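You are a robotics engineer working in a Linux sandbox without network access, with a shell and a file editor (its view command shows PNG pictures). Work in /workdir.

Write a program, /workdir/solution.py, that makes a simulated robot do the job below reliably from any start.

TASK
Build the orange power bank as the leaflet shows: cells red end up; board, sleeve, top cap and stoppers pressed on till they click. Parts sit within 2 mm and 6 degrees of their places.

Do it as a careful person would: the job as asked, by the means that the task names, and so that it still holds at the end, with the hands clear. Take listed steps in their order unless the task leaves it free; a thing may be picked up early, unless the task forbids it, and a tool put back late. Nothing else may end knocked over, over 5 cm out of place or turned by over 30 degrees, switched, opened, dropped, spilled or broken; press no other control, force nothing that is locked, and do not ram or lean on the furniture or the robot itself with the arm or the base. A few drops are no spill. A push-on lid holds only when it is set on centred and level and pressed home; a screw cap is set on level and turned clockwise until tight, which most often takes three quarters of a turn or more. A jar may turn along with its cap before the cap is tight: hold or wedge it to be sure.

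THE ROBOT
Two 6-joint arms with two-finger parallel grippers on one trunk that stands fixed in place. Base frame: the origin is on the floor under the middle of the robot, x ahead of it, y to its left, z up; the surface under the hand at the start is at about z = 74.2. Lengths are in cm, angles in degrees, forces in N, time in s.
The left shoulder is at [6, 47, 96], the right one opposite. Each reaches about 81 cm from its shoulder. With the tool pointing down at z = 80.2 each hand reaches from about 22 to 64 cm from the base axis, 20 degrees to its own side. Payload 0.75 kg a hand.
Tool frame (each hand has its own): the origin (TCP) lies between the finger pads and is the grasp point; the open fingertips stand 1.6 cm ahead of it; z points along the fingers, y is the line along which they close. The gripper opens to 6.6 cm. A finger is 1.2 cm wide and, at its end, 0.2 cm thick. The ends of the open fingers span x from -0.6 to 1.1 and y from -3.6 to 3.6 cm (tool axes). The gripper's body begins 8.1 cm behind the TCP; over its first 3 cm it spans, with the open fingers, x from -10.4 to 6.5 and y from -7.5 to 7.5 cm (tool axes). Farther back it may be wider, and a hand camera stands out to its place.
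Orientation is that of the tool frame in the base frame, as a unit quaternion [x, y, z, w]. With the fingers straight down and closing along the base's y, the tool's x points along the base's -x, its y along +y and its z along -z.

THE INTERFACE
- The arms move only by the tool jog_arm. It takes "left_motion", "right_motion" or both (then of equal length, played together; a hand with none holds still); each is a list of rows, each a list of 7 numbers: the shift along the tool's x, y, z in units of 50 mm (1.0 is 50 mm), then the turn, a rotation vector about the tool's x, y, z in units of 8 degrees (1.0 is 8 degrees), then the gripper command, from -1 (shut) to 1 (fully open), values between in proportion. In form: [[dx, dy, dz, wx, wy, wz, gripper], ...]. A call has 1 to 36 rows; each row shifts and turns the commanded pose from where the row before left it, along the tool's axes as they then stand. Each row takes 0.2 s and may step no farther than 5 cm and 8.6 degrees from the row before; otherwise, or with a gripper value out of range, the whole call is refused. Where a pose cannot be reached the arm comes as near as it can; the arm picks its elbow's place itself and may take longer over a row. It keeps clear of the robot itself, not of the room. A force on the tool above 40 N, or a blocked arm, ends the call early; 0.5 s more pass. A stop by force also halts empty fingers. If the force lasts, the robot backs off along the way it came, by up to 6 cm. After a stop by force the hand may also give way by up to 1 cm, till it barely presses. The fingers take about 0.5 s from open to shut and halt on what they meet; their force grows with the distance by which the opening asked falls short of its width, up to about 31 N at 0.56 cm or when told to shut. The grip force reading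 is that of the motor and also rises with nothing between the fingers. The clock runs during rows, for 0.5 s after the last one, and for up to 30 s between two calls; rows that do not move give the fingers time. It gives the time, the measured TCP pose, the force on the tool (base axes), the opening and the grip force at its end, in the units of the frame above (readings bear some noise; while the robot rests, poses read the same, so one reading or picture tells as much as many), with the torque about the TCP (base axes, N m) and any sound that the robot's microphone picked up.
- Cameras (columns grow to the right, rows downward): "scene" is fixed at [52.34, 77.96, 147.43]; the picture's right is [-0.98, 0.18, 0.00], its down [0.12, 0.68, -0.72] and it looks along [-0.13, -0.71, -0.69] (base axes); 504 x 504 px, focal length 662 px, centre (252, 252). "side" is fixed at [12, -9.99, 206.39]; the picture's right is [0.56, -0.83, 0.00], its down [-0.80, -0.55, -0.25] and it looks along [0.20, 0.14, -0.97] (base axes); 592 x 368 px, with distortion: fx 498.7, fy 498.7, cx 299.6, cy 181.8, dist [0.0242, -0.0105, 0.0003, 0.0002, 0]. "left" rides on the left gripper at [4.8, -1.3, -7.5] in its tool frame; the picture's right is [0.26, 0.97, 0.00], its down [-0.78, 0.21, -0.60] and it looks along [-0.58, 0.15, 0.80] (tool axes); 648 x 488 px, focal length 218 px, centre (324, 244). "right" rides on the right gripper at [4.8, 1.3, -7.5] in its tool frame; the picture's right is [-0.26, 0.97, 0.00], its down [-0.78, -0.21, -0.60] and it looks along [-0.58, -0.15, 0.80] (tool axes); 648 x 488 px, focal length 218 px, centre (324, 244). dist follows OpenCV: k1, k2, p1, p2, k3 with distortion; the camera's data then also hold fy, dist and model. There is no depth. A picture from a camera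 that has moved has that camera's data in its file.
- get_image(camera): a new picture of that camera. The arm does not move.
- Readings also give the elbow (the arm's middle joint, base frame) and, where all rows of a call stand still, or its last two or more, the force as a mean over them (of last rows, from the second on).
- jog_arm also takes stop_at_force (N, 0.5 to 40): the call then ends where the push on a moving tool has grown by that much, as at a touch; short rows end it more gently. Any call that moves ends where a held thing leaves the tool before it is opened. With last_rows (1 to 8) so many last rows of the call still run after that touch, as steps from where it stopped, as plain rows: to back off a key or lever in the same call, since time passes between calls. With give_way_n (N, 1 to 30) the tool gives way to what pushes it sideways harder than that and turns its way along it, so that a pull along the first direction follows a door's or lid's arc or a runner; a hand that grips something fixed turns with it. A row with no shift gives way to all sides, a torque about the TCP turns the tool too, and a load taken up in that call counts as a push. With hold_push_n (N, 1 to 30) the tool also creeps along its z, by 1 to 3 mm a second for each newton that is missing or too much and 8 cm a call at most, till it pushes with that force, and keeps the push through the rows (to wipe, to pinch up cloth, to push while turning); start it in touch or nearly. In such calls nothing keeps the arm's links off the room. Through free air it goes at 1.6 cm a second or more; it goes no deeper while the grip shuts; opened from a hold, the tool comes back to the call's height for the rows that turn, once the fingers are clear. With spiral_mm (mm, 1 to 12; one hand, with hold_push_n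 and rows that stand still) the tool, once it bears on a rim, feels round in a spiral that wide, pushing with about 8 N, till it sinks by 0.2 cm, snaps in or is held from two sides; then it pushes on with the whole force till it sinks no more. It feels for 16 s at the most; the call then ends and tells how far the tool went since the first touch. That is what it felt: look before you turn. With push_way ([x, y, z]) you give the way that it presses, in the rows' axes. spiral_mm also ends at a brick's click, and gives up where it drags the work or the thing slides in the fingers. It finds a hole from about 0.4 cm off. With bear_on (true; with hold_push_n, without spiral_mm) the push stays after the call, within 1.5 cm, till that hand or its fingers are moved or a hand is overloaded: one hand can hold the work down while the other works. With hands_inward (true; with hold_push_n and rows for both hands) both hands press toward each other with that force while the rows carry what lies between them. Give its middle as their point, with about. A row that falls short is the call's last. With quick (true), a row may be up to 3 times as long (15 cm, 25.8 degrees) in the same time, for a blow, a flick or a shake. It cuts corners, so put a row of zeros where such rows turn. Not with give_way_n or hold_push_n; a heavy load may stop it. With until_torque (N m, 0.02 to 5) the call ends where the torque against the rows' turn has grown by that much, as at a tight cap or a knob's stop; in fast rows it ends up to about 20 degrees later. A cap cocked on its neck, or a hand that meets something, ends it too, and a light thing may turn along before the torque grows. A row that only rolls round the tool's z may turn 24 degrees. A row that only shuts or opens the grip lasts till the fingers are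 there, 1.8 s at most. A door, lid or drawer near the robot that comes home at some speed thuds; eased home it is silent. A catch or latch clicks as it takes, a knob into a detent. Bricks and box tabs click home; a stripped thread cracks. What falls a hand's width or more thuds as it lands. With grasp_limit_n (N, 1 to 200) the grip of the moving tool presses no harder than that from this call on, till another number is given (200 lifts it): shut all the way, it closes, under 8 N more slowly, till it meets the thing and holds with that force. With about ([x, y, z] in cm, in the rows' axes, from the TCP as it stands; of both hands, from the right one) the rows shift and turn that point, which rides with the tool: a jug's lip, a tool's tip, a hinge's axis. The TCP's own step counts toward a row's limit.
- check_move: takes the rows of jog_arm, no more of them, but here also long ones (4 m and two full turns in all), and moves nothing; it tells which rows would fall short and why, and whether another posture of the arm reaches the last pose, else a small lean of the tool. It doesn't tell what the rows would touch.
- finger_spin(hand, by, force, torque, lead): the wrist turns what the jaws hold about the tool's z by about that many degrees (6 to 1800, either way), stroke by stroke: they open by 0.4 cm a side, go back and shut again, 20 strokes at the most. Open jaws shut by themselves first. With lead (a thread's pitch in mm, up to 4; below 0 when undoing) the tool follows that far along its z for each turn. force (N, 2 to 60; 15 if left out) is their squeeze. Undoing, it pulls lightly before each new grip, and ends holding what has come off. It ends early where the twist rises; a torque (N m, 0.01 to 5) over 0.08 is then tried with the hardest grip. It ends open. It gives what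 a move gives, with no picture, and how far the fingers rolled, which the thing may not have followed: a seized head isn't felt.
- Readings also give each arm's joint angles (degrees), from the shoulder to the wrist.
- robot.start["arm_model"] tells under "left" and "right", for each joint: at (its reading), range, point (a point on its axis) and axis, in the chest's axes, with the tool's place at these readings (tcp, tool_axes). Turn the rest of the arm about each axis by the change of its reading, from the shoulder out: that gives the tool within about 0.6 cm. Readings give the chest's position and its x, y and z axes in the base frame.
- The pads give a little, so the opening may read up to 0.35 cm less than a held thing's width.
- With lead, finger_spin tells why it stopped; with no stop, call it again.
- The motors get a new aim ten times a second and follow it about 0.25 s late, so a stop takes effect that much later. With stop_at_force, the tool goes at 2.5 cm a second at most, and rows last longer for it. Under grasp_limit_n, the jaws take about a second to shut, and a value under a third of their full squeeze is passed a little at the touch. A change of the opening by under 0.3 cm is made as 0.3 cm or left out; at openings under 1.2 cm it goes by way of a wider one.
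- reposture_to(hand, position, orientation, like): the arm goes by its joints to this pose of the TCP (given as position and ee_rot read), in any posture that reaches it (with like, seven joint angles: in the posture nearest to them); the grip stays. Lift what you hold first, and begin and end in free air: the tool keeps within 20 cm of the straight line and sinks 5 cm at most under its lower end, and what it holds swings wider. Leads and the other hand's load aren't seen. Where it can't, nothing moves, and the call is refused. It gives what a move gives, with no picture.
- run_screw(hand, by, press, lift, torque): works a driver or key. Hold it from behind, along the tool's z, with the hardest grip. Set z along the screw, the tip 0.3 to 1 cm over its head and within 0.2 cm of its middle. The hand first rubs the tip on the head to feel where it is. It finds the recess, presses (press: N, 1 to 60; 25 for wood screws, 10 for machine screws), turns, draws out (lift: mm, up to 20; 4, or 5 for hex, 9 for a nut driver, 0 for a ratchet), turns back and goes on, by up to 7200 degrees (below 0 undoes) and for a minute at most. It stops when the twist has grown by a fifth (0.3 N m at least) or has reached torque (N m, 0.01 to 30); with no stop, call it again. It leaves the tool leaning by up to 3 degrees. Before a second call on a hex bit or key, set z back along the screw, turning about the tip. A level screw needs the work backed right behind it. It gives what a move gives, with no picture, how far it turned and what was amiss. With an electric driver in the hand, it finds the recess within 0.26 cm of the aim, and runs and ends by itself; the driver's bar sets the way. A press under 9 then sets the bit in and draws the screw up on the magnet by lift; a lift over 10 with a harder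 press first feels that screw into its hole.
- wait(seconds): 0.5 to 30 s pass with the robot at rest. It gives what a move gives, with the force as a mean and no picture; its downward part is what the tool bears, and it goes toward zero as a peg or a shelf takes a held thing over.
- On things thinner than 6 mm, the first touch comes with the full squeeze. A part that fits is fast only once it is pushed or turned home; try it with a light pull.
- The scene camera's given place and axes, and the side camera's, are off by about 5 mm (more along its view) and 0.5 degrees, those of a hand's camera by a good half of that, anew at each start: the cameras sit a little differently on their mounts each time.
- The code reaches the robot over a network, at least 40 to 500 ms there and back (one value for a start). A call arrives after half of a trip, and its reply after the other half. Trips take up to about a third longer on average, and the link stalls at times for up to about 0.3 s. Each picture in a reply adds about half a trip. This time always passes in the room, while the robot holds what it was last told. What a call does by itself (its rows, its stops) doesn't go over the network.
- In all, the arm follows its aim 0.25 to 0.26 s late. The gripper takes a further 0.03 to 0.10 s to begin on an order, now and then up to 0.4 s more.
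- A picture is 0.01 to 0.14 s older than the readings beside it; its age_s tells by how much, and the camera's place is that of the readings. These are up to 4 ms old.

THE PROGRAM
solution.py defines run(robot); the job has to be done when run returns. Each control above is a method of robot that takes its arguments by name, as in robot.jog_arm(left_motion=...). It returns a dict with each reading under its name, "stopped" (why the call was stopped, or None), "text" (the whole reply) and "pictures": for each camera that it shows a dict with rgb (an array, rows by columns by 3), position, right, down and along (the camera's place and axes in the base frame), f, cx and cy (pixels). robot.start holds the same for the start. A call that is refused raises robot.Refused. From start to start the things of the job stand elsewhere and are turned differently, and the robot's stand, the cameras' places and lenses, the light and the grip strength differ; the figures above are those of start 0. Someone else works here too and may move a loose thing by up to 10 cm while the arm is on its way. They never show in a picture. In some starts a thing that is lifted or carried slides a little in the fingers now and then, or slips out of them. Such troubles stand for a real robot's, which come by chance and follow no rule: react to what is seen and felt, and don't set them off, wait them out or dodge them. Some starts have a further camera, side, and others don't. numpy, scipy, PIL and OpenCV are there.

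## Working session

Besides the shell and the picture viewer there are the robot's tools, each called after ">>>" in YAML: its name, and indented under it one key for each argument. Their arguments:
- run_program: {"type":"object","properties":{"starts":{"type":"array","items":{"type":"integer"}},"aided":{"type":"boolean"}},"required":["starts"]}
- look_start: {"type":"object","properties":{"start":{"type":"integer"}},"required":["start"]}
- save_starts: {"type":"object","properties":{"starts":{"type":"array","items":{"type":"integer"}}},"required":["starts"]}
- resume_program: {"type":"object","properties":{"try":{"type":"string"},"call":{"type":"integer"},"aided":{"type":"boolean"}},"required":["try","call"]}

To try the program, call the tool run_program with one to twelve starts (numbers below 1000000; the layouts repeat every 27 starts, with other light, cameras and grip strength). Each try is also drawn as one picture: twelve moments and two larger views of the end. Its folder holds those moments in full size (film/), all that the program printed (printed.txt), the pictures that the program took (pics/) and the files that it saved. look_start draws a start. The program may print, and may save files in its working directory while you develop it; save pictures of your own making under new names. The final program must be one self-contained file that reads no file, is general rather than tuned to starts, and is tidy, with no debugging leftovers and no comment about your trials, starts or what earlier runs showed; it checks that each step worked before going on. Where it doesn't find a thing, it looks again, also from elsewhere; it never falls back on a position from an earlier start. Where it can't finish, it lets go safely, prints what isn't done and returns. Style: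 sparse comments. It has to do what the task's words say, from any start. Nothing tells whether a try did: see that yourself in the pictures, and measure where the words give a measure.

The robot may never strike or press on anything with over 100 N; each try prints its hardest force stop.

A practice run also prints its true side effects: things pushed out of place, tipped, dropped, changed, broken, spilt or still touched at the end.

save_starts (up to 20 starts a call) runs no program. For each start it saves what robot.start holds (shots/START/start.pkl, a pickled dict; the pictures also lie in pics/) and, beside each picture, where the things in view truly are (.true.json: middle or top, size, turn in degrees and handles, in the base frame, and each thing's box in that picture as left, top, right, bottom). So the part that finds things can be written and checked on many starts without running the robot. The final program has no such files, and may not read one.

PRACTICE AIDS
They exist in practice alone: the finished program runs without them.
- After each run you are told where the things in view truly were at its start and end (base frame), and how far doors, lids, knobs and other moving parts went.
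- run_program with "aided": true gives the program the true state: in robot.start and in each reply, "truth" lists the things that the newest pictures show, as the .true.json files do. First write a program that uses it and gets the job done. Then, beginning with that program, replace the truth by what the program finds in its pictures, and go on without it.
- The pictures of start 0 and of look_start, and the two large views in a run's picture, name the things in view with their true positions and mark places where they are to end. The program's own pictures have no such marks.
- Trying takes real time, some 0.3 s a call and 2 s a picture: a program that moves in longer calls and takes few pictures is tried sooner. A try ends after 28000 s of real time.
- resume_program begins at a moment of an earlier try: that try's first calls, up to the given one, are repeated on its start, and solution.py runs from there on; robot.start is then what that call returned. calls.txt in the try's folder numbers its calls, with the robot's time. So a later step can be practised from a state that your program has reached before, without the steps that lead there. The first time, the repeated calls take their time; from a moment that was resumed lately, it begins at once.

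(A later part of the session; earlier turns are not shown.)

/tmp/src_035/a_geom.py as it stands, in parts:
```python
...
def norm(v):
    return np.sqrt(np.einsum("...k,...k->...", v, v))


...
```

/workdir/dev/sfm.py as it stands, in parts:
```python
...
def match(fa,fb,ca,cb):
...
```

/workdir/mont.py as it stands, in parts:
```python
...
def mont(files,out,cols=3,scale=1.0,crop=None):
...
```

```bash
cd /workdir; cat src/e_vision.py; cat sm lg; cat dev/harness.py
```

```text
from d_shapes import *  #DEV


# ---------------------------------------------------------------- pictures

# Convex pieces of one finger; y counts outward from its pad.
FINGER = [np.array(piece) for piece in (
    [[x, y, 1.6] for x in (0, 1.0) for y in (0, 0.25)] + [[x, y, -5.9] for x in (-2.0, 1.5) for y in (0.55, 2.4)]
    + [[2.15, 0.4, -4.0], [2.0, 2.3, -4.4]],
    [[x, y, z] for x, z in ((2.2, -4.0), (2.75, -4.6), (2.75, -5.5), (2.1, -7.0), (-1.5, -7.0), (-2.0, -5.9))
     for y in (0.55, 2.4)])]


class View:
    """A picture from a hand camera, with what is needed to place it."""

    def __init__(self, arm, picture):
        self.arm, self.q, self.rgb = arm, arm.q, picture["rgb"]
        self.matrix = np.array([[picture["f"], 0, picture["cx"] - 0.5], [0, picture["f"], picture["cy"] - 0.5],
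                                [0, 0, 1]])
        self.free = free_pixels(self.matrix, arm.mount, arm.opening, self.rgb.shape[:2])
        self.place()

    def place(self):
        self.tool = self.arm.true_pose(self.q)
        self.pose = self.tool @ self.arm.mount

    def moved_to(self, tool):
        view = copy.copy(self)
        view.tool, view.pose = tool, tool @ self.arm.mount
        return view

    def project(self, points):
        return project(self.matrix, self.pose, points)

    def shows(self, pixels):
        return lookup(self.free, pixels) > 0

    @functools.lru_cache(10)
    def slope(self, blur):
        """How the colours change across two pixels, along the columns and along the rows."""
        image = cv2.GaussianBlur(self.rgb.astype(np.float32) / 255, (0, 0), blur)
        level = 2 * np.sqrt(cv2.GaussianBlur(image.mean(2), (0, 0), 4) + 0.01)[..., None] / max(blur, 1)
        return [cv2.Sobel(image, -1, k, 1 - k, ksize=1) / level for k in (1, 0)]

    def without(self, solids):
        """Which pixels show neither the fingers nor any of the solids."""
        free = np.ones_like(self.free)
        for solid in solids:
            points = solid.corners
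            points = points[(points - pos(self.pose)) @ self.pose[:3, 2] > 2]
            if len(points):
                cv2.fillConvexPoly(free, cv2.convexHull(self.project(points).round().astype(np.int32)), 0)
        return self.free & cv2.erode(free, np.ones((3, 3)))

    def laid_on(self, plane, scale, size, image, free=None):
        """The image on the xy plane of a pose, where it is seen, and the map back to its pixels."""
        H = (self.matrix @ (inv(self.pose) @ plane)[:3])[:, [0, 1, 3]] * [scale, scale, 1]
        flat, seen = (cv2.warpPerspective(layer, H, size, flags=cv2.INTER_LINEAR | cv2.WARP_INVERSE_MAP)
                      for layer in (image, self.free if free is None else free))
        depth = H[2, 0] * np.arange(size[0]) + H[2, 1] * np.arange(size[1])[:, None] + H[2, 2]
        return flat, (seen > 0) & (depth > 1), H


def project(matrix, camera, points):
    p = (points - pos(camera)) @ camera[:3, :3] @ matrix.T
    return p[..., :2] / np.maximum(p[..., 2:], 1e-3)


def lookup(image, pixels):
    """The image's values at the pixels; zero outside it."""
    flat = np.clip(np.nan_to_num(pixels), -9, 9999).reshape(-1, 2).astype(np.float32)
    padded = np.resize(flat, (len(flat) // 512 + 1, 512, 2))
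    values = cv2.remap(image, padded, None, cv2.INTER_LINEAR).reshape(-1, *image.shape[2:])
    return values[:len(flat)].reshape(pixels.shape[:-1] + image.shape[2:])


def free_pixels(matrix, mount, opening, size):
    free = np.ones(size, np.uint8)
    for piece, side in itertools.product(FINGER, (1, -1)):
        corners = project(matrix, mount, (piece + [0, opening / 2, 0]) * [1, side, 1])
        cv2.fillConvexPoly(free, cv2.convexHull(np.clip(corners, -9999, 9999).astype(np.int32)), 0)
    return cv2.erode(free, np.ones((7, 7)), borderValue=0)


def hidden(points, eye, solids):
    """Which of the points lie behind one of the solids."""
    result = np.zeros(len(points), bool)
    for solid in solids:
        outside = points @ solid.planes[:, :3].T + solid.planes[:, 3] + 0.06
        rate = (eye - points) @ solid.planes[:, :3].T
        t = -outside / np.where(np.abs(rate) < 1e-9, 1e-9, rate)
        result |= np.where(rate < 0, t, 0).max(1) < np.where(rate >= 0, t, 1).min(1)
    return result


def facing(shape, eye):
    """The cue of each edge sample as seen from a point of the part's frame, and which side is inside."""
    towards = eye[..., None, :] - shape.samples[:, 0]
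    grazing = 0.03 * norm(towards) * (np.abs(shape.samples[:, 1, 2]) < 0.05)
    left, right = (np.sum(towards * shape.samples[:, k], -1) > grazing for k in (2, 3))
    return shape.cues[np.arange(len(shape.cues)), left.astype(int) + right], np.where(left, 1.0, -1.0)


def edges_in_sight(shape, pose, view, others=()):
    eye = pos(inv(pose) @ view.pose)
    cue, inside = facing(shape, eye)
    points = shape.samples[:, 0]
    index = np.flatnonzero((cue != NONE) & view.shows(view.project(apply(pose, points))))
    index = index[~hidden(points[index], eye, shape.solids)]
    sight = np.linspace(pos(view.pose), apply(pose, shape.middle)[0], 16)
    near = [solid for solid in others
            if norm(sight - pos(solid.pose)).min() < norm(solid.half) + norm(shape.size) / 2 + 1]
    index = index[~hidden(apply(pose, points[index]), pos(view.pose), near)]
    return points[index], shape.samples[index, 1] * inside[index, None], cue[index], index


def response(change, cue):
    green = 0.7 * (change[..., 1] - np.minimum(change[..., 0], change[..., 2]))
    return np.select([cue == ANY, cue == GREEN], [norm(change), green], np.einsum("...k,...k->...", change, CUES[cue]))


def measure_edges(view, points, along, cue, reach):
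    """Looks across each edge for where it truly lies: its inward normal, its offset and how plain it is."""
    pixels = view.project(points)
    tangent = unit(view.project(points + 0.1 * along) - pixels)
    normal = np.stack([tangent[:, 1], -tangent[:, 0]], -1)
    step = 0.5 if reach < 4 else 1.0
    offsets = span(reach + 1 + step, step)
    line = pixels[:, None] + offsets[:, None] * normal[:, None]
    profile = lookup(view.rgb, line + np.arange(-1.5, 2)[:, None, None, None] * tangent[:, None]).mean(0) / 255
    profile = gaussian_filter1d(profile, 0.6 / step, axis=1)
    k = int(round(1 / step))
    level = 2 * np.sqrt(gaussian_filter1d(profile.mean(2), 4 / step, axis=1) + 0.01)[:, k:-k]
    r = response(profile[:, 2 * k:] - profile[:, :-2 * k], cue[:, None]) / level * view.shows(line[:, k:-k])
    offsets = offsets[k + 1:-k - 1]
    before, here, after = r[:, :-2], r[:, 1:-1], r[:, 2:]
    merit = np.where((here >= before) & (here > after) & (here > 0.025),
                     np.sqrt(np.abs(here)) * np.exp(-0.7 * (offsets / reach) ** 2), 0)
    best = np.arange(len(r)), merit.argmax(1)
    bend = np.minimum(before[best] - 2 * here[best] + after[best], -1e-6)
    offset = offsets[best[1]] + step * np.clip((before[best] - after[best]) / (2 * bend), -0.5, 0.5)
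    return normal, offset, np.where(merit[best] > 0, np.minimum(here[best] / 0.09, 1), 0)


def edge_terms(view, pose, sight, centre, slack):
    """Normal equations for a small move of a part about a centre, and how many edge samples agree."""
    points, along, cue, _ = sight
    if len(points) < 6:
        return np.zeros((6, 6)), np.zeros(6), 0, 0
    points = apply(pose, points)
    local = (points - pos(view.pose)) @ view.pose[:3, :3]
    zoom = view.matrix[0, 0] / np.maximum(local[:, 2], 1)
    reach = np.clip(slack * np.median(zoom), 2, 24)
    along = along @ pose[:3, :3].T
    normal, offset, plain = measure_edges(view, points, along, cue, reach)
    share = np.minimum(norm(view.project(points + along) - view.project(points)) / 2.5, 1)
    slope = np.c_[normal, -np.sum(normal * local[:, :2], 1) / local[:, 2]] * zoom[:, None] @ view.pose[:3, :3].T
    J = np.c_[slope, np.cross(points - centre, slope)]
    scale = 0.6 * reach if slack else 0.7
    weight = share * plain / (1 + (offset / scale) ** 2) ** 2 / scale ** 2
    agree = np.sum(share * np.minimum(2 * plain, 1) * np.exp(-0.5 * (offset / 0.9) ** 2))
    return J.T @ (weight[:, None] * J), J.T @ (weight * offset), agree, share.sum()


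Fit = collections.namedtuple("Fit", "pose support count spread")


def merit(result):
    return (result.support - 0.3) * result.count


def fit(shape, guess, views, spread, others=(), slack=0.4, pivot=None):
    """Fits a part's edges to pictures.

    Spread is how far it may be from the guess: along and about the axes of the pivot, if there is
    one, and otherwise the base axes through its middle.
    """
    pivot = shift(*apply(guess, shape.middle)[0]) if pivot is None else pivot
    pose, middle, axes = guess, inv(guess) @ pivot, np.kron(np.eye(2), pivot[:3, :3])
    prior = axes @ np.diag(1 / np.asarray(spread, float) ** 2) @ axes.T
    for k, share in enumerate([1, 1, 0.7, 0.5, 0.3, 0.2, 0, 0, 0]):
        if k % 3 == 0:
            sights = [edges_in_sight(shape, pose, view, others) for view in views]
        centre = pos(pose @ middle)
        terms = [edge_terms(view, pose, sight, centre, share * slack) for view, sight in zip(views, sights)]
        H, g, agree, count = (sum(term[i] for term in terms) for i in range(4))
        pose = nudged(pose, centre, np.linalg.solve(H + prior, g + prior @ gap(pose @ middle, guess @ middle)))
    return Fit(pose, agree / max(count, 1), count, np.sqrt(np.diag(np.linalg.inv(H + prior))))


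def likeness(view, pose, sight, shifts, step):
    """How well the edges in sight match the picture, for each shift of the part."""
    points, along, cue, _ = sight
    if len(points) < 6:
        return np.zeros(len(shifts))
    points = apply(pose, points)
    run = view.project(points + along @ pose[:3, :3].T) - view.project(points)
    zoom = view.matrix[0, 0] / max((points.mean(0) - pos(view.pose)) @ view.pose[:3, 2], 1)
    pixels = view.project(points + shifts[:, None])
    across, down = (lookup(slope, pixels) for slope in view.slope(min(max(round(0.4 * step * zoom), 0.7), 4)))
    x, y = unit(run).T[..., None].astype(np.float32)
    r = np.maximum(response(across * y - down * x, cue) - 0.5 * norm(across * x + down * y), 0)
    return (r / (r + 0.05) * view.shows(pixels) - 0.3) @ np.minimum(norm(run) / 2.5, 1)


def scored(shape, pose, shifts, step, views, others=()):
    scores = [likeness(view, pose, edges_in_sight(shape, pose, view, others), shifts, step) for view in views]
    return sum(scores, np.zeros(len(shifts)))


def locate(shape, guesses, shifts, step, views, spread, others=(), pivot=None, tries=3):
    """Tries every guess at every shift, a step apart, and fits the likeliest ones closely."""
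    scores = np.array([scored(shape, guess, shifts, step, views, others) for guess in guesses])
    starts = [shift(*shifts[scores[k].argmax()]) @ guesses[k] for k in np.argsort(-scores.max(1))[:tries]]
    return max((fit(shape, start, views, spread, others, 1.2 * step, pivot) for start in starts), key=merit)
COUNT = [0]  #DBG
def log_view(hand, view):  #DBG
    import pickle; COUNT[0] += 1  #DBG
    pickle.dump(dict(q=view.q, png=cv2.imencode(".png", view.rgb)[1], opening=hand.opening, f=view.matrix[0, 0], errors=hand.errors, side=hand.side, held=hand.held and hand.table.parts.index(hand.held), parts=[(p.shape.name, p.pose) for p in hand.table.parts]), open("view%03d.pkl" % COUNT[0], "wb"))  #DBG
def show(view, shape, result, others, tag, before):  #DBG
    import vis; d = gap(before @ shift(*shape.middle), result.pose @ shift(*shape.middle))  #DBG
    note("  %s %s #%d" % (tag, shape.name, COUNT[0]), d[:3], np.round(d[3:] / DEG, 1), "%.2f" % result.support, int(result.count))  #DBG
    cv2.imwrite("dbg_%03d_%s.jpg" % (COUNT[0], tag), vis.draw(view, [(shape, result.pose)], others, 500))  #DBG
#!/bin/bash
# summary of a run: sm 030
for d in runs/$1*; do echo "--- $d"; grep -nE "==|!!|FUMBLE|TEXT" $d/log.txt | grep -vE "heard: snap$" | sed -E 's/; the commanded pose.*//; s/\s+/ /g' | awk -v all=${2:-0} '{l[NR]=$0} END{for(i=1;i<=NR;i++){bad=0; for(j=i-1;j<=i+1;j++) if(l[j]~/!!|FUMBLE|TEXT/) bad=1; if(bad||all||l[i]~/restage/) print substr(l[i],1,130)}}'; done
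#!/bin/bash
# lg run from [lines]
sed -n "/$2/,\$p" runs/$1/log.txt | grep -vE "there\?|^ \[|inspect1" | sed -E 's/ bias.*//; s/; the commanded pose.*//' | cut -c1-${W:-150} | head -${3:-40}
import os; os.environ['OPENBLAS_NUM_THREADS']='1'
import sys; sys.path[:0]=['/workdir/src','/workdir/dev','/workdir']
import pickle,time,numpy as np,cv2
cv2.setNumThreads(1)
np.set_printoptions(precision=2,suppress=True,linewidth=170)
class Proxy:
    def __init__(s,robot,n=0): s.r=robot;s.n=n;s.start=robot.start;s.Refused=robot.Refused;s.truth=[];s.last=robot.start
    def __getattr__(s,name):
        if name.startswith('__') or name=='r': raise AttributeError(name)
        f=getattr(s.r,name)
        def g(**kw):
            s.n+=1;out=f(**kw);s.last=out if 't' in out else s.last
            if s.n>1900: raise SystemExit('too many calls')
            return out
        return g
    def __getstate__(s): return {'n':s.n}
```

```bash
cd /workdir; ls runs | tail -15; grep -h "held" runs/035_start150/log.txt | cut -c1-150 | tail -22
```

```text
033_start145
033_start146
033_start147
033_start148
033_start149
034_start146
035_start144
035_start146
035_start147
035_start150
035_start151
035_start152
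035_start153
035_start154
035_start155
  held sleeve #76 [-0.01 -0.02  0.  ] [-0.2 -0.  -0.1] 0.91 65
  held sleeve #79 [-0.02  0.06 -0.04] [0.  0.4 0.3] 0.94 115
   TEXT stopped in row 7 (left hand): the held thing left the tool; the commanded pose is now the measured one
  held sleeve #86 [ 0.03  0.02 -0.05] [ 0.1  0.1 -0. ] 0.92 65
  held sleeve #87 [0.   0.   0.01] [0.1 0.1 0. ] 0.99 65
  held sleeve #90 [0.01 0.18 0.02] [ 0.1 -0.1 -0.1] 0.99 66
  held sleeve #91 [-0.01 -0.   -0.02] [-0.  -0.   0.2] 0.99 66
  held sleeve #94 [-0.01  0.01  0.01] [-0.1 -0.1  0.2] 0.95 115
  held sleeve #95 [-0. -0. -0.] [0.1 0.1 0.1] 0.95 114
  held sleeve #96 [-0.  0.  0.] [ 0.1  0.1 -0. ] 0.95 114
  held sleeve #97 [-0.05  0.04  0.01] [ 0.8  0.9 -0.1] 0.97 83
  held cap #102 [-0.    0.01 -0.  ] [-0.2  0.  -0. ] 0.84 87
  held cap #103 [ 0. -0.  0.] [ 0.1  0.2 -0. ] 0.71 88
  held cap #104 [-0.01  0.01  0.01] [ 0.  -0.1 -0.1] 0.85 87
  held stopper #107 [-0.31  0.31  0.71] [ 0.4  0.3 -0.3] 0.94 32
  held stopper #108 [ 0.   -0.    0.02] [0.8 0.8 0.1] 0.76 33
  held stopper #109 [-0.    0.01  0.02] [ 1.4  1.3 -0.1] 0.72 33
  held stopper #110 [ 0.35 -0.22 -0.86] [-3.2 -3.   0.2] 0.96 35
  held stopper #111 [ 0.   -0.   -0.01] [-0.3 -0.2  0.1] 0.93 35
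  held stopper #112 [-0.    0.    0.02] [-0.  -0.1  0. ] 0.91 35
  held stopper #115 [-0.02 -0.01  0.03] [-1.8  1.9  0.1] 0.88 21
  held stopper #116 [-0.02 -0.03  0.  ] [-2.4  2.4  0.2] 0.97 16
```

```bash
cd /workdir; W=160 ./lg 035_start150 "== .*stopper" 60; cat dev/vw.py; python dev/vw.py 035_start150 out 4 0.8 107held 108held 110held 107
```

```text
== stopper 1 3.6 [32.54 26.13 74.22] lean 0 1.8 0.0
  see stopper #106 [ 0.04 -0.03 -0.01] [-0.  -0.1  0.1] 0.90 43
  grip [-0.09  0.03  0.  ] [0.29 0.07 0.17] 1.62 33.1
  held stopper #107 [-0.31  0.31  0.71] [ 0.4  0.3 -0.3] 0.94 32
  stack stack #107 [0.   0.02 0.02] [0.  0.  0.1] 0.72 106
  above [ 0.23 -0.12  0.42]
  enter [ 0.24 -0.13  1.1 ] [-4.9  4.2 19.3]
  held stopper #108 [ 0.   -0.    0.02] [0.8 0.8 0.1] 0.76 33
  stack stack #108 [ 0.29 -0.24  0.01] [0. 0. 0.] 0.72 102
  above [ 0.33 -0.16  0.73]
  enter [ 0.51 -0.33  1.44] [-8.   6.6 15.4]
  rise 0.25
  held stopper #109 [-0.    0.01  0.02] [ 1.4  1.3 -0.1] 0.72 33
  stack stack #109 [ 0.28 -0.18  0.  ] [ 0.   0.  -0.7] 0.73 108
  above [ 0.22 -0.15  0.5 ]
  enter [ 0.22 -0.17  1.2 ] [-1.9  2.2 16.3]
  held stopper #110 [ 0.35 -0.22 -0.86] [-3.2 -3.   0.2] 0.96 35
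  stack stack #110 [ 0.05 -0.04  0.02] [ 0.   0.  -0.2] 0.73 106
  above [ 0.07  0.02 -0.03]
  enter [ 0.11 -0.04  0.4 ] [-11.3   9.4   2.9]
  held stopper #111 [ 0.   -0.   -0.01] [-0.3 -0.2  0.1] 0.93 35
  stack stack #111 [ 0.01 -0.02  0.01] [ 0. -0.  0.] 0.72 109
  above [-0.02  0.1   0.04]
  enter [0.05 0.03 0.38] [-8.6  7.4  1.2]
  lower [ 0.05 -0.07  0.27] [-2.9  3.6  3.3]
  held stopper #112 [-0.    0.    0.02] [-0.  -0.1  0. ] 0.91 35
  seen [ 0.02  0.08  0.53 -0.08 -0.12  0.09]
   push 6 [ 7.2 -5.9 12.2] [ 0.02 -0.04 -0.28] 0.30 False
   push 12 [ 4.6 -3.8 16. ] [-0.01 -0.03 -0.31] 0.27 False
   push 18 [ 0.5  1.3 19.5] [-0.02 -0.03 -0.37] 0.21 False
   push 24 [ 3.9 -3.  24.3] [-0.03 -0.03 -0.44] 0.14 False
   TEXT heard: snap
   push 28 [ 1.4 -0.4 25.6] [-0.1  0.1 -0.7] -0.12 True
  stack stack #113 [-0.12  0.03 -0.  ] [ 0.   0.  -0.2] 0.74 113
  placed stopper #113 [-0.02 -0.03  0.  ] [-0.  -0.   0.3] 0.90 48
#### done 12 call 595 t 942.6
== stopper 2 3.9 [40.67 19.63 74.22] lean 6 1.0 0.0
  see stopper #114 [-0.01 -0.01 -0.01] [ 0.1 -0.1  0.6] 0.89 54
  grip [ 0.02 -0.01  0.05] [0.05 0.16 0.03] 0.86 32.5
  held stopper #115 [-0.02 -0.01  0.03] [-1.8  1.9  0.1] 0.88 21
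  stack stack #115 [ 0.04 -0.    0.01] [-0.  0. -0.] 0.91 115
  above [ 0.   -0.06  0.02]
  enter [ 0.06 -0.05  0.14] [-8.   7.3  3.5]
  lower [-0.1  -0.03  0.13] [ 0.5 -1.2  9.5]
  held stopper #116 [-0.02 -0.03  0.  ] [-2.4  2.4  0.2] 0.97 16
  seen [ 0.04 -0.11  0.13 -2.32  2.41  0.19]
   push 6 [ 3.7 -1.6 15.7] [ 0.01 -0.01 -0.03] 0.40 False
   TEXT heard: snap
   push 12 [ 2.7 -2.1 18.8] [-0.04  0.01 -0.17] 0.27 True
  stack stack #117 [ 0.05 -0.04  0.01] [-0.   0.  -0.1] 0.95 118
  placed stopper #117 [-0.01 -0.02  0.  ] [ 0.  -0.  -0.6] 0.87 54
#### done 13 call 620 t 976.3
# usage: vw.py run out cols scale items...   (item: N = raw view, Ntag = dbg picture)
import sys,glob,pickle,cv2,numpy as np
sys.path.insert(0,'/workdir')
from mont import mont
run=glob.glob('/workdir/runs/'+sys.argv[1]+'*')[0];ims=[]
for it in sys.argv[5:]:
    if it.isdigit():
        im=cv2.imdecode(pickle.load(open(f'{run}/view{int(it):03d}.pkl','rb'))['png'],1)[...,::-1].copy()
    else:
        n=''.join(c for c in it if c.isdigit());tag=it[len(n):]
        im=cv2.imread(sorted(glob.glob(f'{run}/dbg_{int(n):03d}_{tag}*'))[0])
    cv2.putText(im,it,(3,18),0,.7,(0,255,255),2);ims.append(im)
mont(ims,'/workdir/v/'+sys.argv[2]+'.png',int(sys.argv[3]),float(sys.argv[4]))
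```

View /workdir/v/out.png

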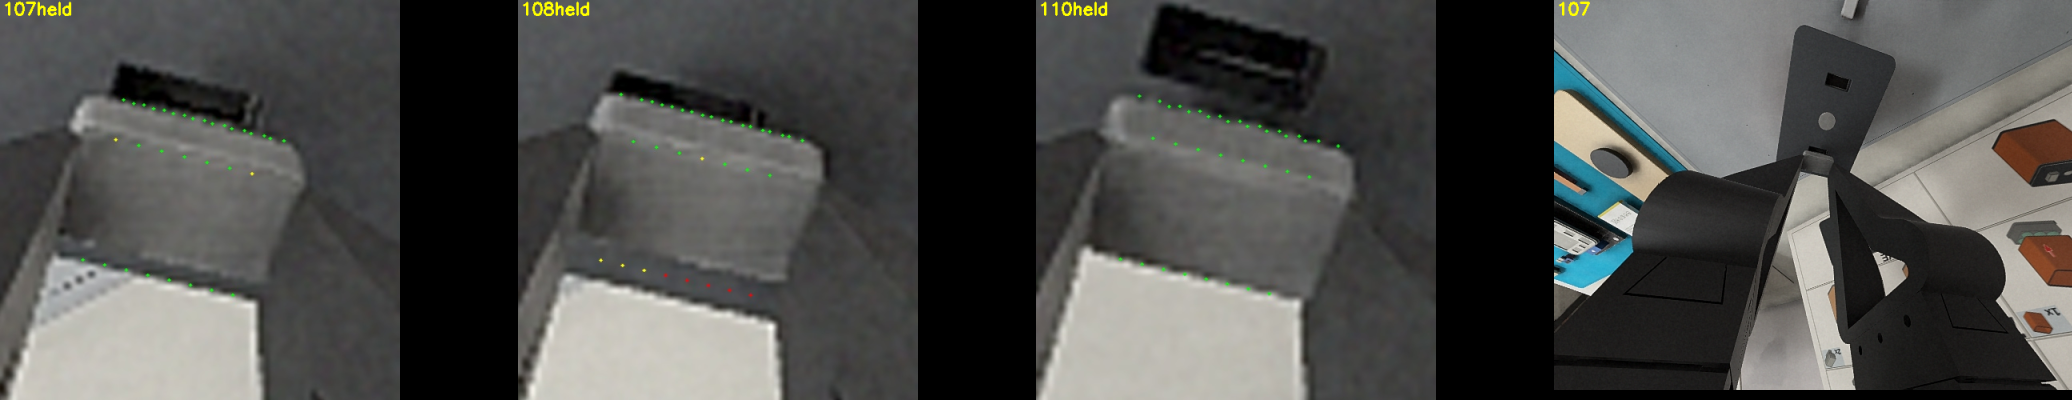

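```bash
cd /workdir; cat > dev/st2.py <<'E'
import glob,re,sys,numpy as np
for d in sorted(sum((glob.glob(f'/workdir/runs/{r}_*') for r in sys.argv[1:]),[])):
    try: L=open(d+'/log.txt').read().splitlines()
    except: continue
    for i,l in enumerate(L):
        m=re.match(r'\s+held (\w+) #(\d+) \[(.*?)\] \[(.*?)\] (\S+) (\d+)',l)
        if not m: continue
        t=np.array(m[3].split(),float);r=np.array(m[4].split(),float);s=float(m[5])
        if np.linalg.norm(t)>.25 or np.linalg.norm(r)>7 or s<.45:
            prev=[x.split()[0] for x in L[max(i-2,0):i]]
            nxt=next((x for x in L[i+1:i+14] if re.match(r'\s+held|!!|####',x)),'')
            print(d.split('/')[-1][:3],d.split('start')[-1],m[1],'#'+m[2],t,np.round(r),s,m[6],'|',prev[-1],'|',re.sub(r'\s+',' ',nxt)[:62])
E
python dev/st2.py 031 032 033 035 | cut -c1-170
```

```text
031 135 sleeve #122 [0.93 0.18 0.01] [ 0.  0. -1.] 0.75 62 | [ |  held sleeve #123 [-0.01 -0.07 0. ] [-0.1 0. 0. ] 0.89 62
031 135 sleeve #126 [-0.23 -0.44 -0.  ] [-1.  1. -1.] 0.93 29 | [ |  held sleeve #127 [-0.04 -0.1 -0.06] [-1.1 -0.1 0.2] 0.97 29
031 135 sleeve #131 [ 0.03 -0.08 -0.69] [-1. -0.  0.] 0.8 108 | held |  held sleeve #132 [-0.01 0.07 0.03] [ 1. 0.1 -0. ] 0.87 69
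031 138 cell #52 [0.13 0.36 0.34] [ 1. -1. -0.] 0.62 68 | lower | #### done 7 call 224 t 412.9
031 138 sleeve #80 [-0.01  0.05  0.35] [ 2. -3.  0.] 0.7 30 | [-0.09 |  held sleeve #81 [ 0.06 -0.02 -0.06] [-0. -1.1 -0. ] 0.72 30
031 138 stopper #100 [-0.02 -0.01  0.04] [-4.  6.  0.] 0.93 23 | [-0.29 |  held stopper #101 [ 0.01 -0.02 -0.07] [-2. -0.7 -0.2] 0.80 23
031 139 cell #74 [-0.04 -0.08 -0.24] [-0.  0.  0.] 0.59 61 | held |  held cell #75 [0.05 0.29 0.56] [ 1.3 0.3 -0. ] 0.63 62
031 139 cell #75 [0.05 0.29 0.56] [ 1.  0. -0.] 0.63 62 | lower | #### done 7 call 297 t 581.3
031 139 stopper #136 [ 0.25  0.02 -0.19] [ 1. -1. -0.] 0.57 18 | put |  held stopper #139 [ 0.02 -0.03 -0.08] [-0.8 -0.5 0. ] 0.80 33
031 139 stopper #180 [-0.23  0.05  0.13] [ -7. -30.  -0.] 0.81 14 | [ | !! stopper 1 the stopper cannot be put down
031 140 stopper #120 [-0.06 -0.04  0.04] [-2.  8.  0.] 0.97 21 | held |  held stopper #121 [ 0.05 0.04 -0.06] [ 2.2 -8.5 -0.1] 0.93 20
031 140 stopper #121 [ 0.05  0.04 -0.06] [ 2. -8. -0.] 0.93 20 | lower | #### done 13 call 526 t 913.5
031 141 cell #65 [-0.02  0.01 -0.35] [-1. -0.  0.] 0.65 65 | held |  held cell #66 [-0.08 0.08 -0.04] [1.9 1.6 0. ] 0.68 47
031 141 sleeve #81 [ 0.81 -0.02 -0.1 ] [-0. -0.  0.] 0.88 48 | [-0.36 |  held sleeve #82 [ 0.01 -0.07 -0.19] [-2.9 0.8 -0.3] 0.96 54
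031 141 sleeve #90 [-0.03 -0.03 -0.45] [-0.  1.  0.] 0.77 106 | held |  held sleeve #91 [-0.02 0.04 -0.1 ] [0.4 0. 0.1] 0.95 67
031 142 sleeve #70 [ 0.63 -0.13 -0.13] [0. 0. 0.] 0.91 34 | [ |  held sleeve #71 [-0.03 -0.03 0.01] [-0.3 0.7 0.1] 0.98 33
031 142 stopper #181 [-0.14 -0.1  -0.3 ] [-30.   9.   0.] 0.81 33 | held | !! stopper 2 the stack is not where it was
031 142 stopper #187 [ 0.08 -0.04 -0.44] [16. 15. -0.] 0.86 34 | put |  held stopper #188 [-0.01 0.02 0.01] [-0.3 1.5 0.2] 0.90 36
031 142 stopper #199 [ 0.23 -0.28 -0.74] [2. 3. 0.] 0.7 18 | put |  held stopper #202 [-0.05 0.01 -0.16] [0.8 1.1 0.2] 0.84 18
031 142 stopper #248 [0.04 0.02 0.02] [ 1. -7. -0.] 0.97 14 | lower | 
031 142 stopper #262 [0.04 0.03 0.04] [ 1. -8. -0.] 0.95 13 | lower | 
031 143 stopper #128 [ 0.13 -0.09 -0.55] [-0. 14. -0.] 0.73 34 | [ |  held stopper #129 [0.03 0.01 0.01] [ 0.1 -3. -0.3] 0.69 26
031 143 stopper #147 [ 0.38 -0.23 -0.53] [-11. -19.   0.] 0.8 17 | [ |  held stopper #148 [-0.13 -0.07 0.34] [ 0.5 -0.1 -0.3] 0.74 14
031 143 stopper #148 [-0.13 -0.07  0.34] [ 0. -0. -0.] 0.74 14 | held |  held stopper #149 [ 0.01 -0.01 0.01] [ 0.7 -0.6 0. ] 0.76 14
033 144 sleeve #98 [ 0.46  0.48 -0.09] [-0.  0. -0.] 0.91 60 | [ |  held sleeve #99 [-0.01 0.02 -0.01] [ 0.1 0.3 -0. ] 0.91 59
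033 144 sleeve #103 [ 0.01  0.02 -0.54] [ 0. -1. -0.] 0.71 106 | held |  held sleeve #104 [-0.02 -0.02 -0.13] [0.1 0.3 0.1] 0.91 86
033 145 sleeve #71 [-0.2  -0.76  0.03] [-0. -0.  0.] 0.89 62 | [-0.13 |  held sleeve #72 [-0.02 0. -0.02] [0. 0.1 0.3] 0.96 61
033 146 cell #57 [ 0.03 -0.01  0.04] [-0. -0. -0.] 0.34 76 | held | !! cell 5 the cell is not seen in the fingers
033 146 cell #58 [ 0.03 -0.01  0.04] [-0. -0. -0.] 0.33 76 | at |  held cell #63 [-0.01 -0.01 0.01] [-0.2 0. -0. ] 0.75 75
033 147 sleeve #73 [0.33 0.01 0.02] [-0.  3.  0.] 0.92 50 | [-0.09 |  held sleeve #74 [-0. 0.02 -0.02] [0.1 0.1 0. ] 0.97 50
033 147 stopper #139 [ 0.09  0.02 -0.08] [-3. 12. -0.] 0.85 27 | put |  held stopper #140 [-0.02 -0.01 0.08] [ 0.3 -0.5 0.1] 0.65 17
033 147 stopper #145 [ 0.12 -0.15 -0.29] [ 1. -1. -0.] 0.61 39 | enter |  held stopper #146 [0.16 0.26 0.48] [0.2 0.8 0.3] 0.75 49
033 147 stopper #146 [0.16 0.26 0.48] [0. 1. 0.] 0.75 49 | lower |  held stopper #147 [ 0.01 0.02 -0.03] [1. 0.9 0.2] 0.70 49
033 147 stopper #159 [0.05 0.   0.05] [ 0. -7. -0.] 0.78 26 | enter |  held stopper #160 [0.13 0. 0. ] [ 0.4 -13.1 -0.3] 0.96 26
033 147 stopper #160 [0.13 0.   0.  ] [  0. -13.  -0.] 0.96 26 | enter |  held stopper #161 [-0.01 -0. -0.06] [-0.1 1.1 0.4] 0.95 17
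033 147 stopper #172 [-0.01 -0.01 -0.  ] [-0.  1.  0.] 0.38 36 | [ | !! stopper 2 the stopper is not seen in the fingers
033 147 stopper #173 [ 0.   -0.01  0.  ] [-0.  0.  1.] 0.39 36 | at |  held stopper #178 [-0. 0.08 -0.09] [3.8 0.2 0.4] 0.54 38
033 147 stopper #181 [-0.81 -0.12  0.8 ] [-0.  3.  0.] 0.69 44 | [ |  held stopper #182 [ 0.08 -0.09 0.63] [-0.1 -1.5 0.1] 0.91 29
033 147 stopper #182 [ 0.08 -0.09  0.63] [-0. -2.  0.] 0.91 29 | enter |  held stopper #183 [-0.02 -0.02 0.16] [ 0.1 -0.4 -0.1] 0.83 29
033 147 stopper #194 [-0.03 -0.   -0.13] [ 0. -1. -0.] 0.44 32 | [ | !! stopper 2 the stopper is not seen in the fingers
033 149 sleeve #66 [ 0.48 -0.03 -0.03] [-0.  0. -1.] 0.97 33 | [ |  held sleeve #67 [ 0.03 -0. -0.05] [ 0.2 -0.1 -0. ] 0.98 32
033 149 stopper #84 [ 0.05 -0.07 -0.02] [-7. -6.  0.] 0.93 18 | [-0.14 |  held stopper #85 [-0. -0. -0.06] [-0.2 -0.3 0.1] 0.89 11
035 146 cell #49 [-1.45 -1.49  0.76] [-27.  28.  -0.] 0.56 35 | held |  held cell #50 [1.41 1.53 0.77] [ 27.4 -27.5 0.1] 0.82 76
035 146 cell #50 [1.41 1.53 0.77] [ 27. -28.   0.] 0.82 76 | lower |  held cell #51 [ 0.03 -0.01 0.06] [-0.6 0.1 0. ] 0.35 74
035 146 cell #51 [ 0.03 -0.01  0.06] [-1.  0.  0.] 0.35 74 | seen | !! cell 5 the cell is not seen in the fingers
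035 146 cell #52 [ 0.03 -0.01  0.06] [-0.  0.  0.] 0.35 74 | at | 
035 147 cell #48 [0.01 0.21 0.32] [-0.  1.  0.] 0.66 70 | [ |  held cell #49 [-0.06 -0.11 -0.2 ] [ 0.5 -0.1 -0. ] 0.61 74
035 147 cell #50 [-0.03  0.02  0.05] [-0.  1. -0.] 0.44 61 | lower | 
035 147 sleeve #76 [ 0.54 -0.01  0.07] [-0. -0.  0.] 0.9 55 | [ |  held sleeve #77 [ 0.01 -0. -0.04] [-0.1 -0.2 -0. ] 0.79 55
035 150 frame #61 [-0.04 -0.16 -0.96] [-19.  -1.   1.] 0.82 175 | put |  held frame #62 [-0. -0. 0.03] [ 0.3 -0.7 -0. ] 0.82 175
035 150 sleeve #75 [ 0.64 -0.06 -0.02] [-0. -0. -0.] 0.92 66 | [-0.22 |  held sleeve #76 [-0.01 -0.02 0. ] [-0.2 -0. -0.1] 0.91 65
035 150 stopper #107 [-0.31  0.31  0.71] [ 0.  0. -0.] 0.94 32 | [ |  held stopper #108 [ 0. -0. 0.02] [0.8 0.8 0.1] 0.76 33
035 150 stopper #110 [ 0.35 -0.22 -0.86] [-3. -3.  0.] 0.96 35 | enter |  held stopper #111 [ 0. -0. -0.01] [-0.3 -0.2 0.1] 0.93 35
035 151 cell #56 [0.07 0.22 0.26] [ 0. -1. -0.] 0.62 63 | lower | #### done 7 call 236 t 485.0
035 151 sleeve #70 [ 0.16 -0.29  0.05] [-0.  0. -0.] 0.91 64 | [ |  held sleeve #71 [ 0.01 -0. -0.02] [-0.1 -0.1 -0. ] 0.92 63
035 152 sleeve #91 [ 0.25  0.11 -0.19] [-0. -1.  0.] 0.93 46 | put |  held sleeve #94 [-0. 0.02 0.03] [-0.2 -0.3 -0. ] 0.91 108
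035 153 cell #53 [0.02 0.03 0.09] [ 0. -0. -0.] 0.42 65 | [-0.01 | !! cell 5 the cell did not come up with the hand
035 153 cell #54 [0.01 0.03 0.09] [ 0. -0. -0.] 0.4 65 | at |  held cell #59 [0. 0.03 0.08] [ 0.2 -0.4 -0. ] 0.72 65
035 153 cell #71 [0.14 0.2  0.36] [-0.  0.  0.] 0.61 64 | lower | !! cell 6 the fingers missed the cell
035 153 sleeve #98 [0.31 0.52 0.01] [-0. -0. -0.] 0.91 64 | [ |  held sleeve #99 [-0. 0. -0.02] [ 0.1 0.2 -0.2] 0.92 64
035 154 sleeve #71 [ 0.22  0.02 -0.17] [-0. -1.  0.] 0.72 63 | [-0.04 |  held sleeve #72 [ 0.01 -0.15 -0.43] [ 7.9 -0.3 -0.3] 0.95 49
035 154 sleeve #72 [ 0.01 -0.15 -0.43] [ 8. -0. -0.] 0.95 49 | put |  held sleeve #75 [-0.04 0.01 -0.02] [ 0.1 -0. 0. ] 0.90 47
035 154 sleeve #76 [ 0.17  0.26 -0.11] [ 4. -2.  0.] 0.97 49 | put |  held sleeve #79 [-0. -0. -0.03] [ 0.1 -0. -0.1] 0.87 108
035 155 cell #55 [-0.04  0.01  0.02] [ 0.  1. -0.] 0.42 69 | held | !! cell 6 the cell is not seen in the fingers
035 155 cell #56 [-0.03 -0.    0.01] [-0.  0.  0.] 0.44 70 | at |  held cell #61 [-0.05 -0.03 -0.17] [-0.8 0.4 -0. ] 0.63 72
035 155 sleeve #80 [ 0.   -0.44 -0.06] [-0.  0.  0.] 0.87 51 | [ |  held sleeve #81 [-0.18 -0.18 -0.04] [-2.6 2.4 -0. ] 0.97 49
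035 155 sleeve #81 [-0.18 -0.18 -0.04] [-3.  2. -0.] 0.97 49 | put |  held sleeve #84 [-0. -0.04 -0.01] [-0.7 -0.1 -0.1] 0.86 117
035 155 stopper #98 [0.01 0.03 0.01] [ 4. -2.  0.] 0.37 20 | [-0.15 | !! stopper 2 the stopper is not seen in the fingers
035 155 stopper #99 [0.01 0.02 0.01] [ 4. -2. -0.] 0.4 20 | at |  held stopper #104 [-0.03 0.01 -0.13] [-1.5 0.1 0.2] 0.74 24
```

```bash
cd /workdir; python - <<'E'
import cv2,glob
from mont import mont
ims=[]
for r,n in (('035_start146',51),('035_start153',53),('035_start155',55),('035_start155',98),('033_start147',172),('035_start151',56),('035_start147',48),('035_start147',50)):
    im=cv2.imread(glob.glob(f'runs/{r}/dbg_{n:03d}_held*')[0]);cv2.putText(im,r[-3:]+' '+str(n),(3,18),0,.7,(0,255,255),2);ims.append(im)
mont(ims,'v/out.png',4,.9)
E
sed -n '/^def cell_shape\|^CELL\|^CUES\|^class Shape/,+22p' src/d_shapes.py | head -120
```

```text
CUES = np.array([[0, 0, 0]] * 3 + [[.6, .6, .6], [-.6, -.6, -.6], [.7, -.7, 0], [.7, 0, -.7], [-.7, 0, .7], [1, 0, 0]],
                np.float32)
UP = np.array([0.0, 0.0, 1.0])


class Solid:
    """A block with rounded upright edges."""

    def __init__(self, pose, half, radius=0.0):
        self.pose, self.half, self.radius = pose, np.array(half, float), radius

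    def moved(self, T):
        return Solid(T @ self.pose, self.half, self.radius)

    def shrunk(self, by):
        return Solid(self.pose, np.maximum(self.half - by, 0.02), max(self.radius - by, 0)) if by else self

    def distance(self, points):
        p = np.abs((points - pos(self.pose)) @ self.pose[:3, :3]) - self.half
        flat = p[..., :2] + self.radius
        side = norm(np.maximum(flat, 0)) + np.minimum(flat.max(-1), 0) - self.radius
        height = p[..., 2]
        return np.hypot(np.maximum(side, 0), np.maximum(height, 0)) + np.minimum(np.maximum(side, height), 0)
class Shape:
    """A part in its own frame, whose origin is the middle of its foot.

    Each edge sample has a place, a run, the normals of the faces to its left and right, and a
    cue for when one of those faces is seen and for when both are.
    """

    def __init__(self, name, size, colour, step=0.35):
        self.name, self.size, self.colour, self.step = name, np.array(size, float), colour, step
        self.middle = np.array([0, 0, size[2] / 2])
        self.samples = np.zeros((0, 4, 3))
        self.cues = np.zeros((0, 3), int)
        self.solids = []

    def surface(self):
        return np.vstack([solid.surface(1.2) for solid in self.solids])

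    def body(self):
        """Points all through it, counted from its middle."""
        points = grid(*(np.linspace(-half, half, int(half / 0.6) + 3) for half in self.size / 2 - 0.02)) + self.middle
        inside = np.min([solid.distance(points) for solid in self.solids], 0) < 0.1
CELL = Shape("cell", (1.8, 1.8, 6.5), "green", 0.25)
CELL.block(1.8, 1.8, 0.9, 0.28, 6.43, GREEN, solid=False)
CELL.solids.append(prism(1.8, 1.8, 0, 6.5, 0.9))
CELL.ring(1.48, 1.48, 0.74, 6.5, "mark", crease=PALE)
CELL.ring(1.82, 1.82, 0.91, 5.8, "band", crease=RED)
CELL.ring(1.82, 1.82, 0.91, 6.3, "band", crease=GREEN)

FRAME = Shape("frame", (6.9, 4.7, 1.2), None)
FRAME.ring(6.9, 4.7, 0.3, 0.82, "top", ANY, LIGHT)
FRAME.ring(6.9, 4.7, 0.3, 0, "foot", DARK)
FRAME.solids.append(prism(6.9, 4.7, 0, 0.8, 0.3))
for end in (-1, 1):
    FRAME.ring(5.6, 0.6, 0, 0.82, "mark", crease=DARK, at=(0, 1.9 * end))
    FRAME.block(0.4, 2.4, 0, 0.8, 1.05, ANY, ANY, (2.45 * end, 0), foot=False)
    FRAME.block(0.2, 1.7, 0, 0.8, 1.2, ANY, ANY, (3.0 * end, 0), foot=False)

BOARD = Shape("board", (5.6, 3.0, 1.6), "blue", 0.25)
BOARD.block(5.6, 3.0, 0.15, 0, 0.16, BLUE)
BOARD.block(1.2, 1.2, 0, 0.16, 0.6, NONE, foot=False)
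for port in PORTS:
    BOARD.ring(0.7, 1.45, 0, 1.6, "mark", crease=LIGHT, at=port)
    BOARD.ring(0.42, 1.16, 0, 1.6, "mark", crease=DARK, at=port)
    BOARD.solids.append(prism(0.7, 1.45, 0.16, 1.6, at=port))
```

View /workdir/v/out.png

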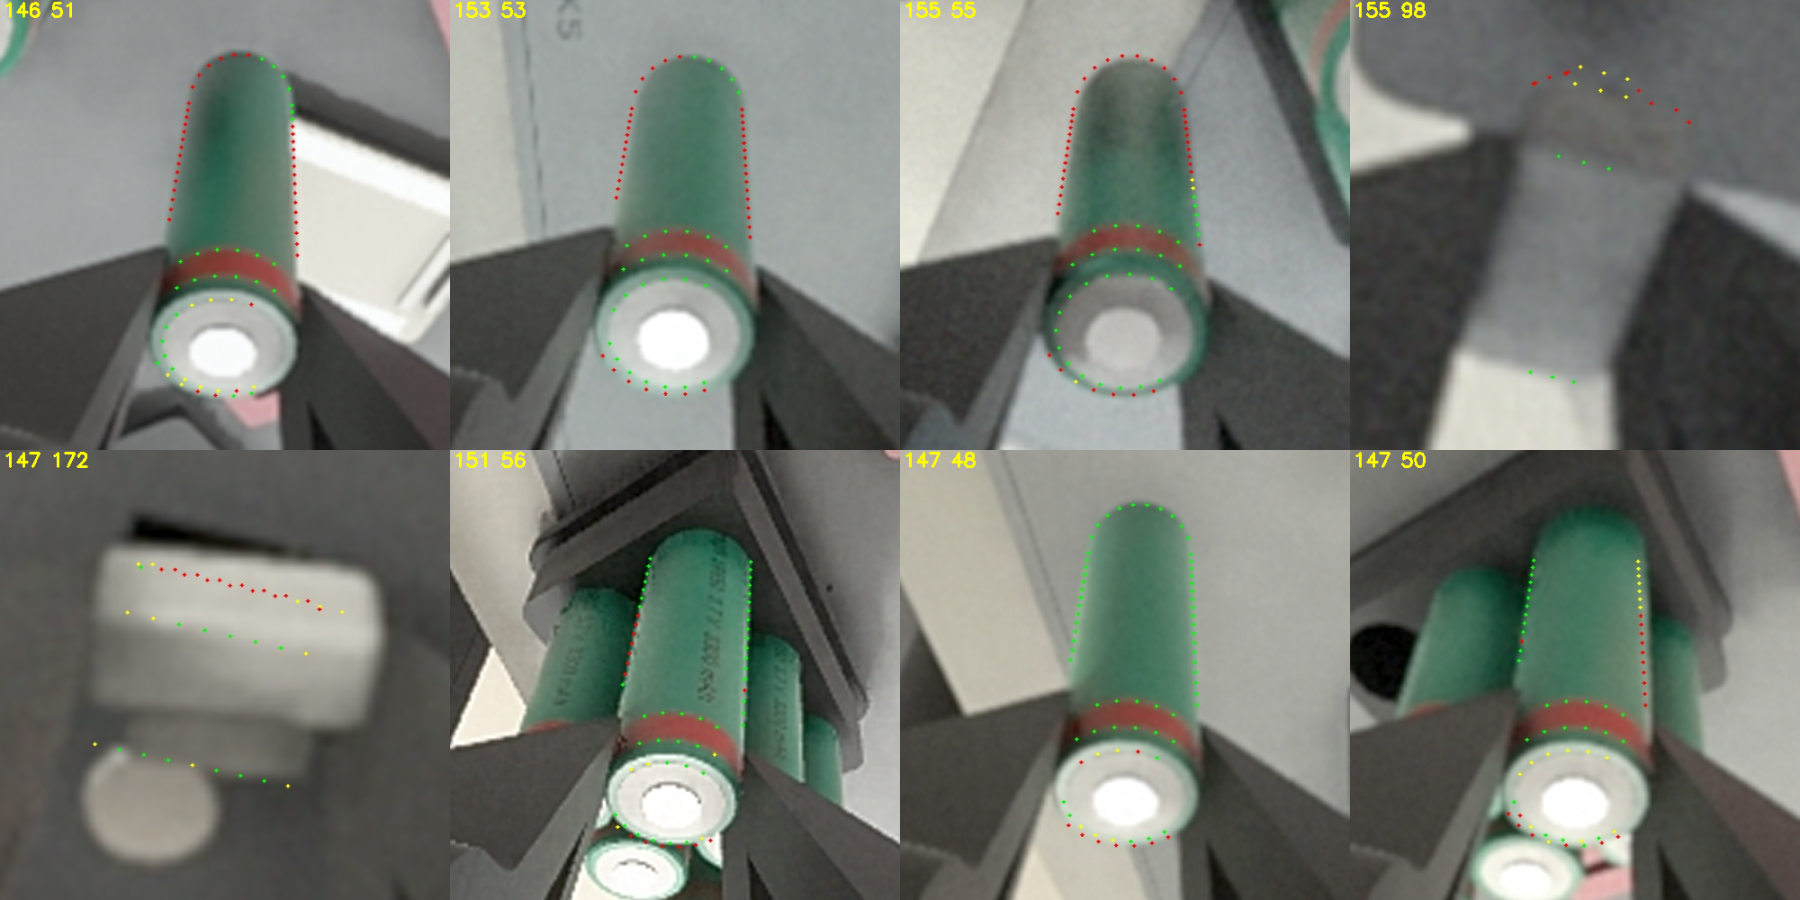

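```bash
cd /workdir; cat dev/q5.py | head -30; sed -n '/^    def ring/,/^    def block/p' src/d_shapes.py; sed -n '/^    def block/,/^$/p' src/d_shapes.py; sed -n '/^STOPPER = /,/^$/p' src/d_shapes.py; sed -n '/^NONE/,+1p' src/d_shapes.py
```

```text
from mk_tables import *
run='028_start122'
SH={s.name:s for s in KIT}
def state(run,k):
    A,V,D=run_views(run,[k]);d=D[0]
    e,mat,grey,room,foams,_=pickle.load(open(f'/workdir/runs/{run}/table.pkl','rb'))
    tb=Table();tb.mat=mat;tb.grey=grey;tb.room=[Solid(*s) for s in room];tb.foams=[Solid(*s) for s in foams];tb.levelled=True
    tb.parts=[Part(SH[n],p) for n,p in d['parts']]
    H=Hand(FakeRobot(start),d['side'],tb);H.set_errors(d['errors']);H.q=d['q'];H.opening=d['opening'];H.grip=d['opening']
    if d['held'] is not None: H.held=tb.parts[d['held']];H.hold=inv(H.pose)@H.held.pose
    H.view=V[0]
    return H,tb
if __name__=='__main__':
  for a,b in ((96,97),(98,99),(100,101),(102,103)):
    H,tb=state(run,a);H2,_=state(run,b)
    ways=[(MAT_Z,1.9)] if H.held else [(MAT_Z+6.5,1.2)]
    for floor,room in ways+[(MAT_Z,1.2)]:
        path=route(H,H2.pose,H.clouds(),tb.solids(H.held),floor,2.2 if H.held else 4,room)
        if path is not None: break
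    P=H.true_pose(path);st=solids_of([p for p in tb.parts if p.shape in (FRAME,BOARD)])
    print(a,b,floor,room,len(path))
    cl=[clearance(P,[c],st,enough=9.) for c in H.clouds()]
    for i in range(len(P)):
        if min(c[i] for c in cl)<5: print('  ',i,pos(P[i]),P[i][:3,2],[round(c[i],1) for c in cl],path[i]/DEG)
    def ring(self, length, width, radius, z, face, outer=NONE, crease=NONE, at=(0, 0)):
        points, out = outline(length, width, radius, min(self.step, (length + width) / 6))
        along = np.cross(UP, out) * norm(points - np.roll(points, 1, 0)).mean()
        way, left, right = {"top": (1, UP, out), "foot": (1, out, -UP), "mark": (1, UP, UP),
                            "under": (-1, -UP, -UP), "band": (1, out, out),
                            "inner top": (1, -out, UP), "inner foot": (1, -UP, -out)}[face]
        self.edge(points + [*at, z], way * along, left, right, outer, crease)

    def block(self, length, width, radius, bottom, top, cue, crease=NONE, at=(0, 0), foot=True, solid=True):
    def block(self, length, width, radius, bottom, top, cue, crease=NONE, at=(0, 0), foot=True, solid=True):
        self.ring(length, width, radius, top, "top", cue, crease, at)
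        if foot:
            self.ring(length, width, radius, bottom, "foot", cue, NONE, at)
        if top - bottom > 0.6 and cue != NONE:
            a = (np.arange(24) + 0.5) * np.pi / 12
            before, out, after = (np.c_[np.cos(b), np.sin(b), 0 * b] for b in (a - np.pi / 24, a, a + np.pi / 24))
            side = np.sign(out) * [length / 2 - radius, width / 2 - radius, 0] + radius * out + [*at, 0]
            count = int((top - bottom) / self.step)
            z = bottom + (np.arange(count) + 0.5) / count * (top - bottom)
            self.edge(side + z[:, None, None] * UP, UP * (top - bottom) / count, before, after, cue, NONE)
        if solid:
            self.solids.append(prism(length, width, bottom, top, radius, at))

STOPPER = Shape("stopper", (1.0, 1.8, 1.2), None, 0.15)
STOPPER.ring(0.92, 1.74, 0.1, 1.2, "top", ANY, ANY)
STOPPER.box(0.92, 1.74, 0.54, 1.2)
STOPPER.ring(0.45, 1.2, 0, 0.5, "foot", NONE, ANY)
STOPPER.box(0.45, 1.2, 0, 0.5)
STOPPER.solids += [prism(1.0, 1.8, 0.5, 1.2, 0.1), prism(0.45, 1.2, 0, 0.5)]

NONE, ANY, GREEN, LIGHT, DARK, RED, ORANGE, BLUE, PALE = range(9)
CUES = np.array([[0, 0, 0]] * 3 + [[.6, .6, .6], [-.6, -.6, -.6], [.7, -.7, 0], [.7, 0, -.7], [-.7, 0, .7], [1, 0, 0]],
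```

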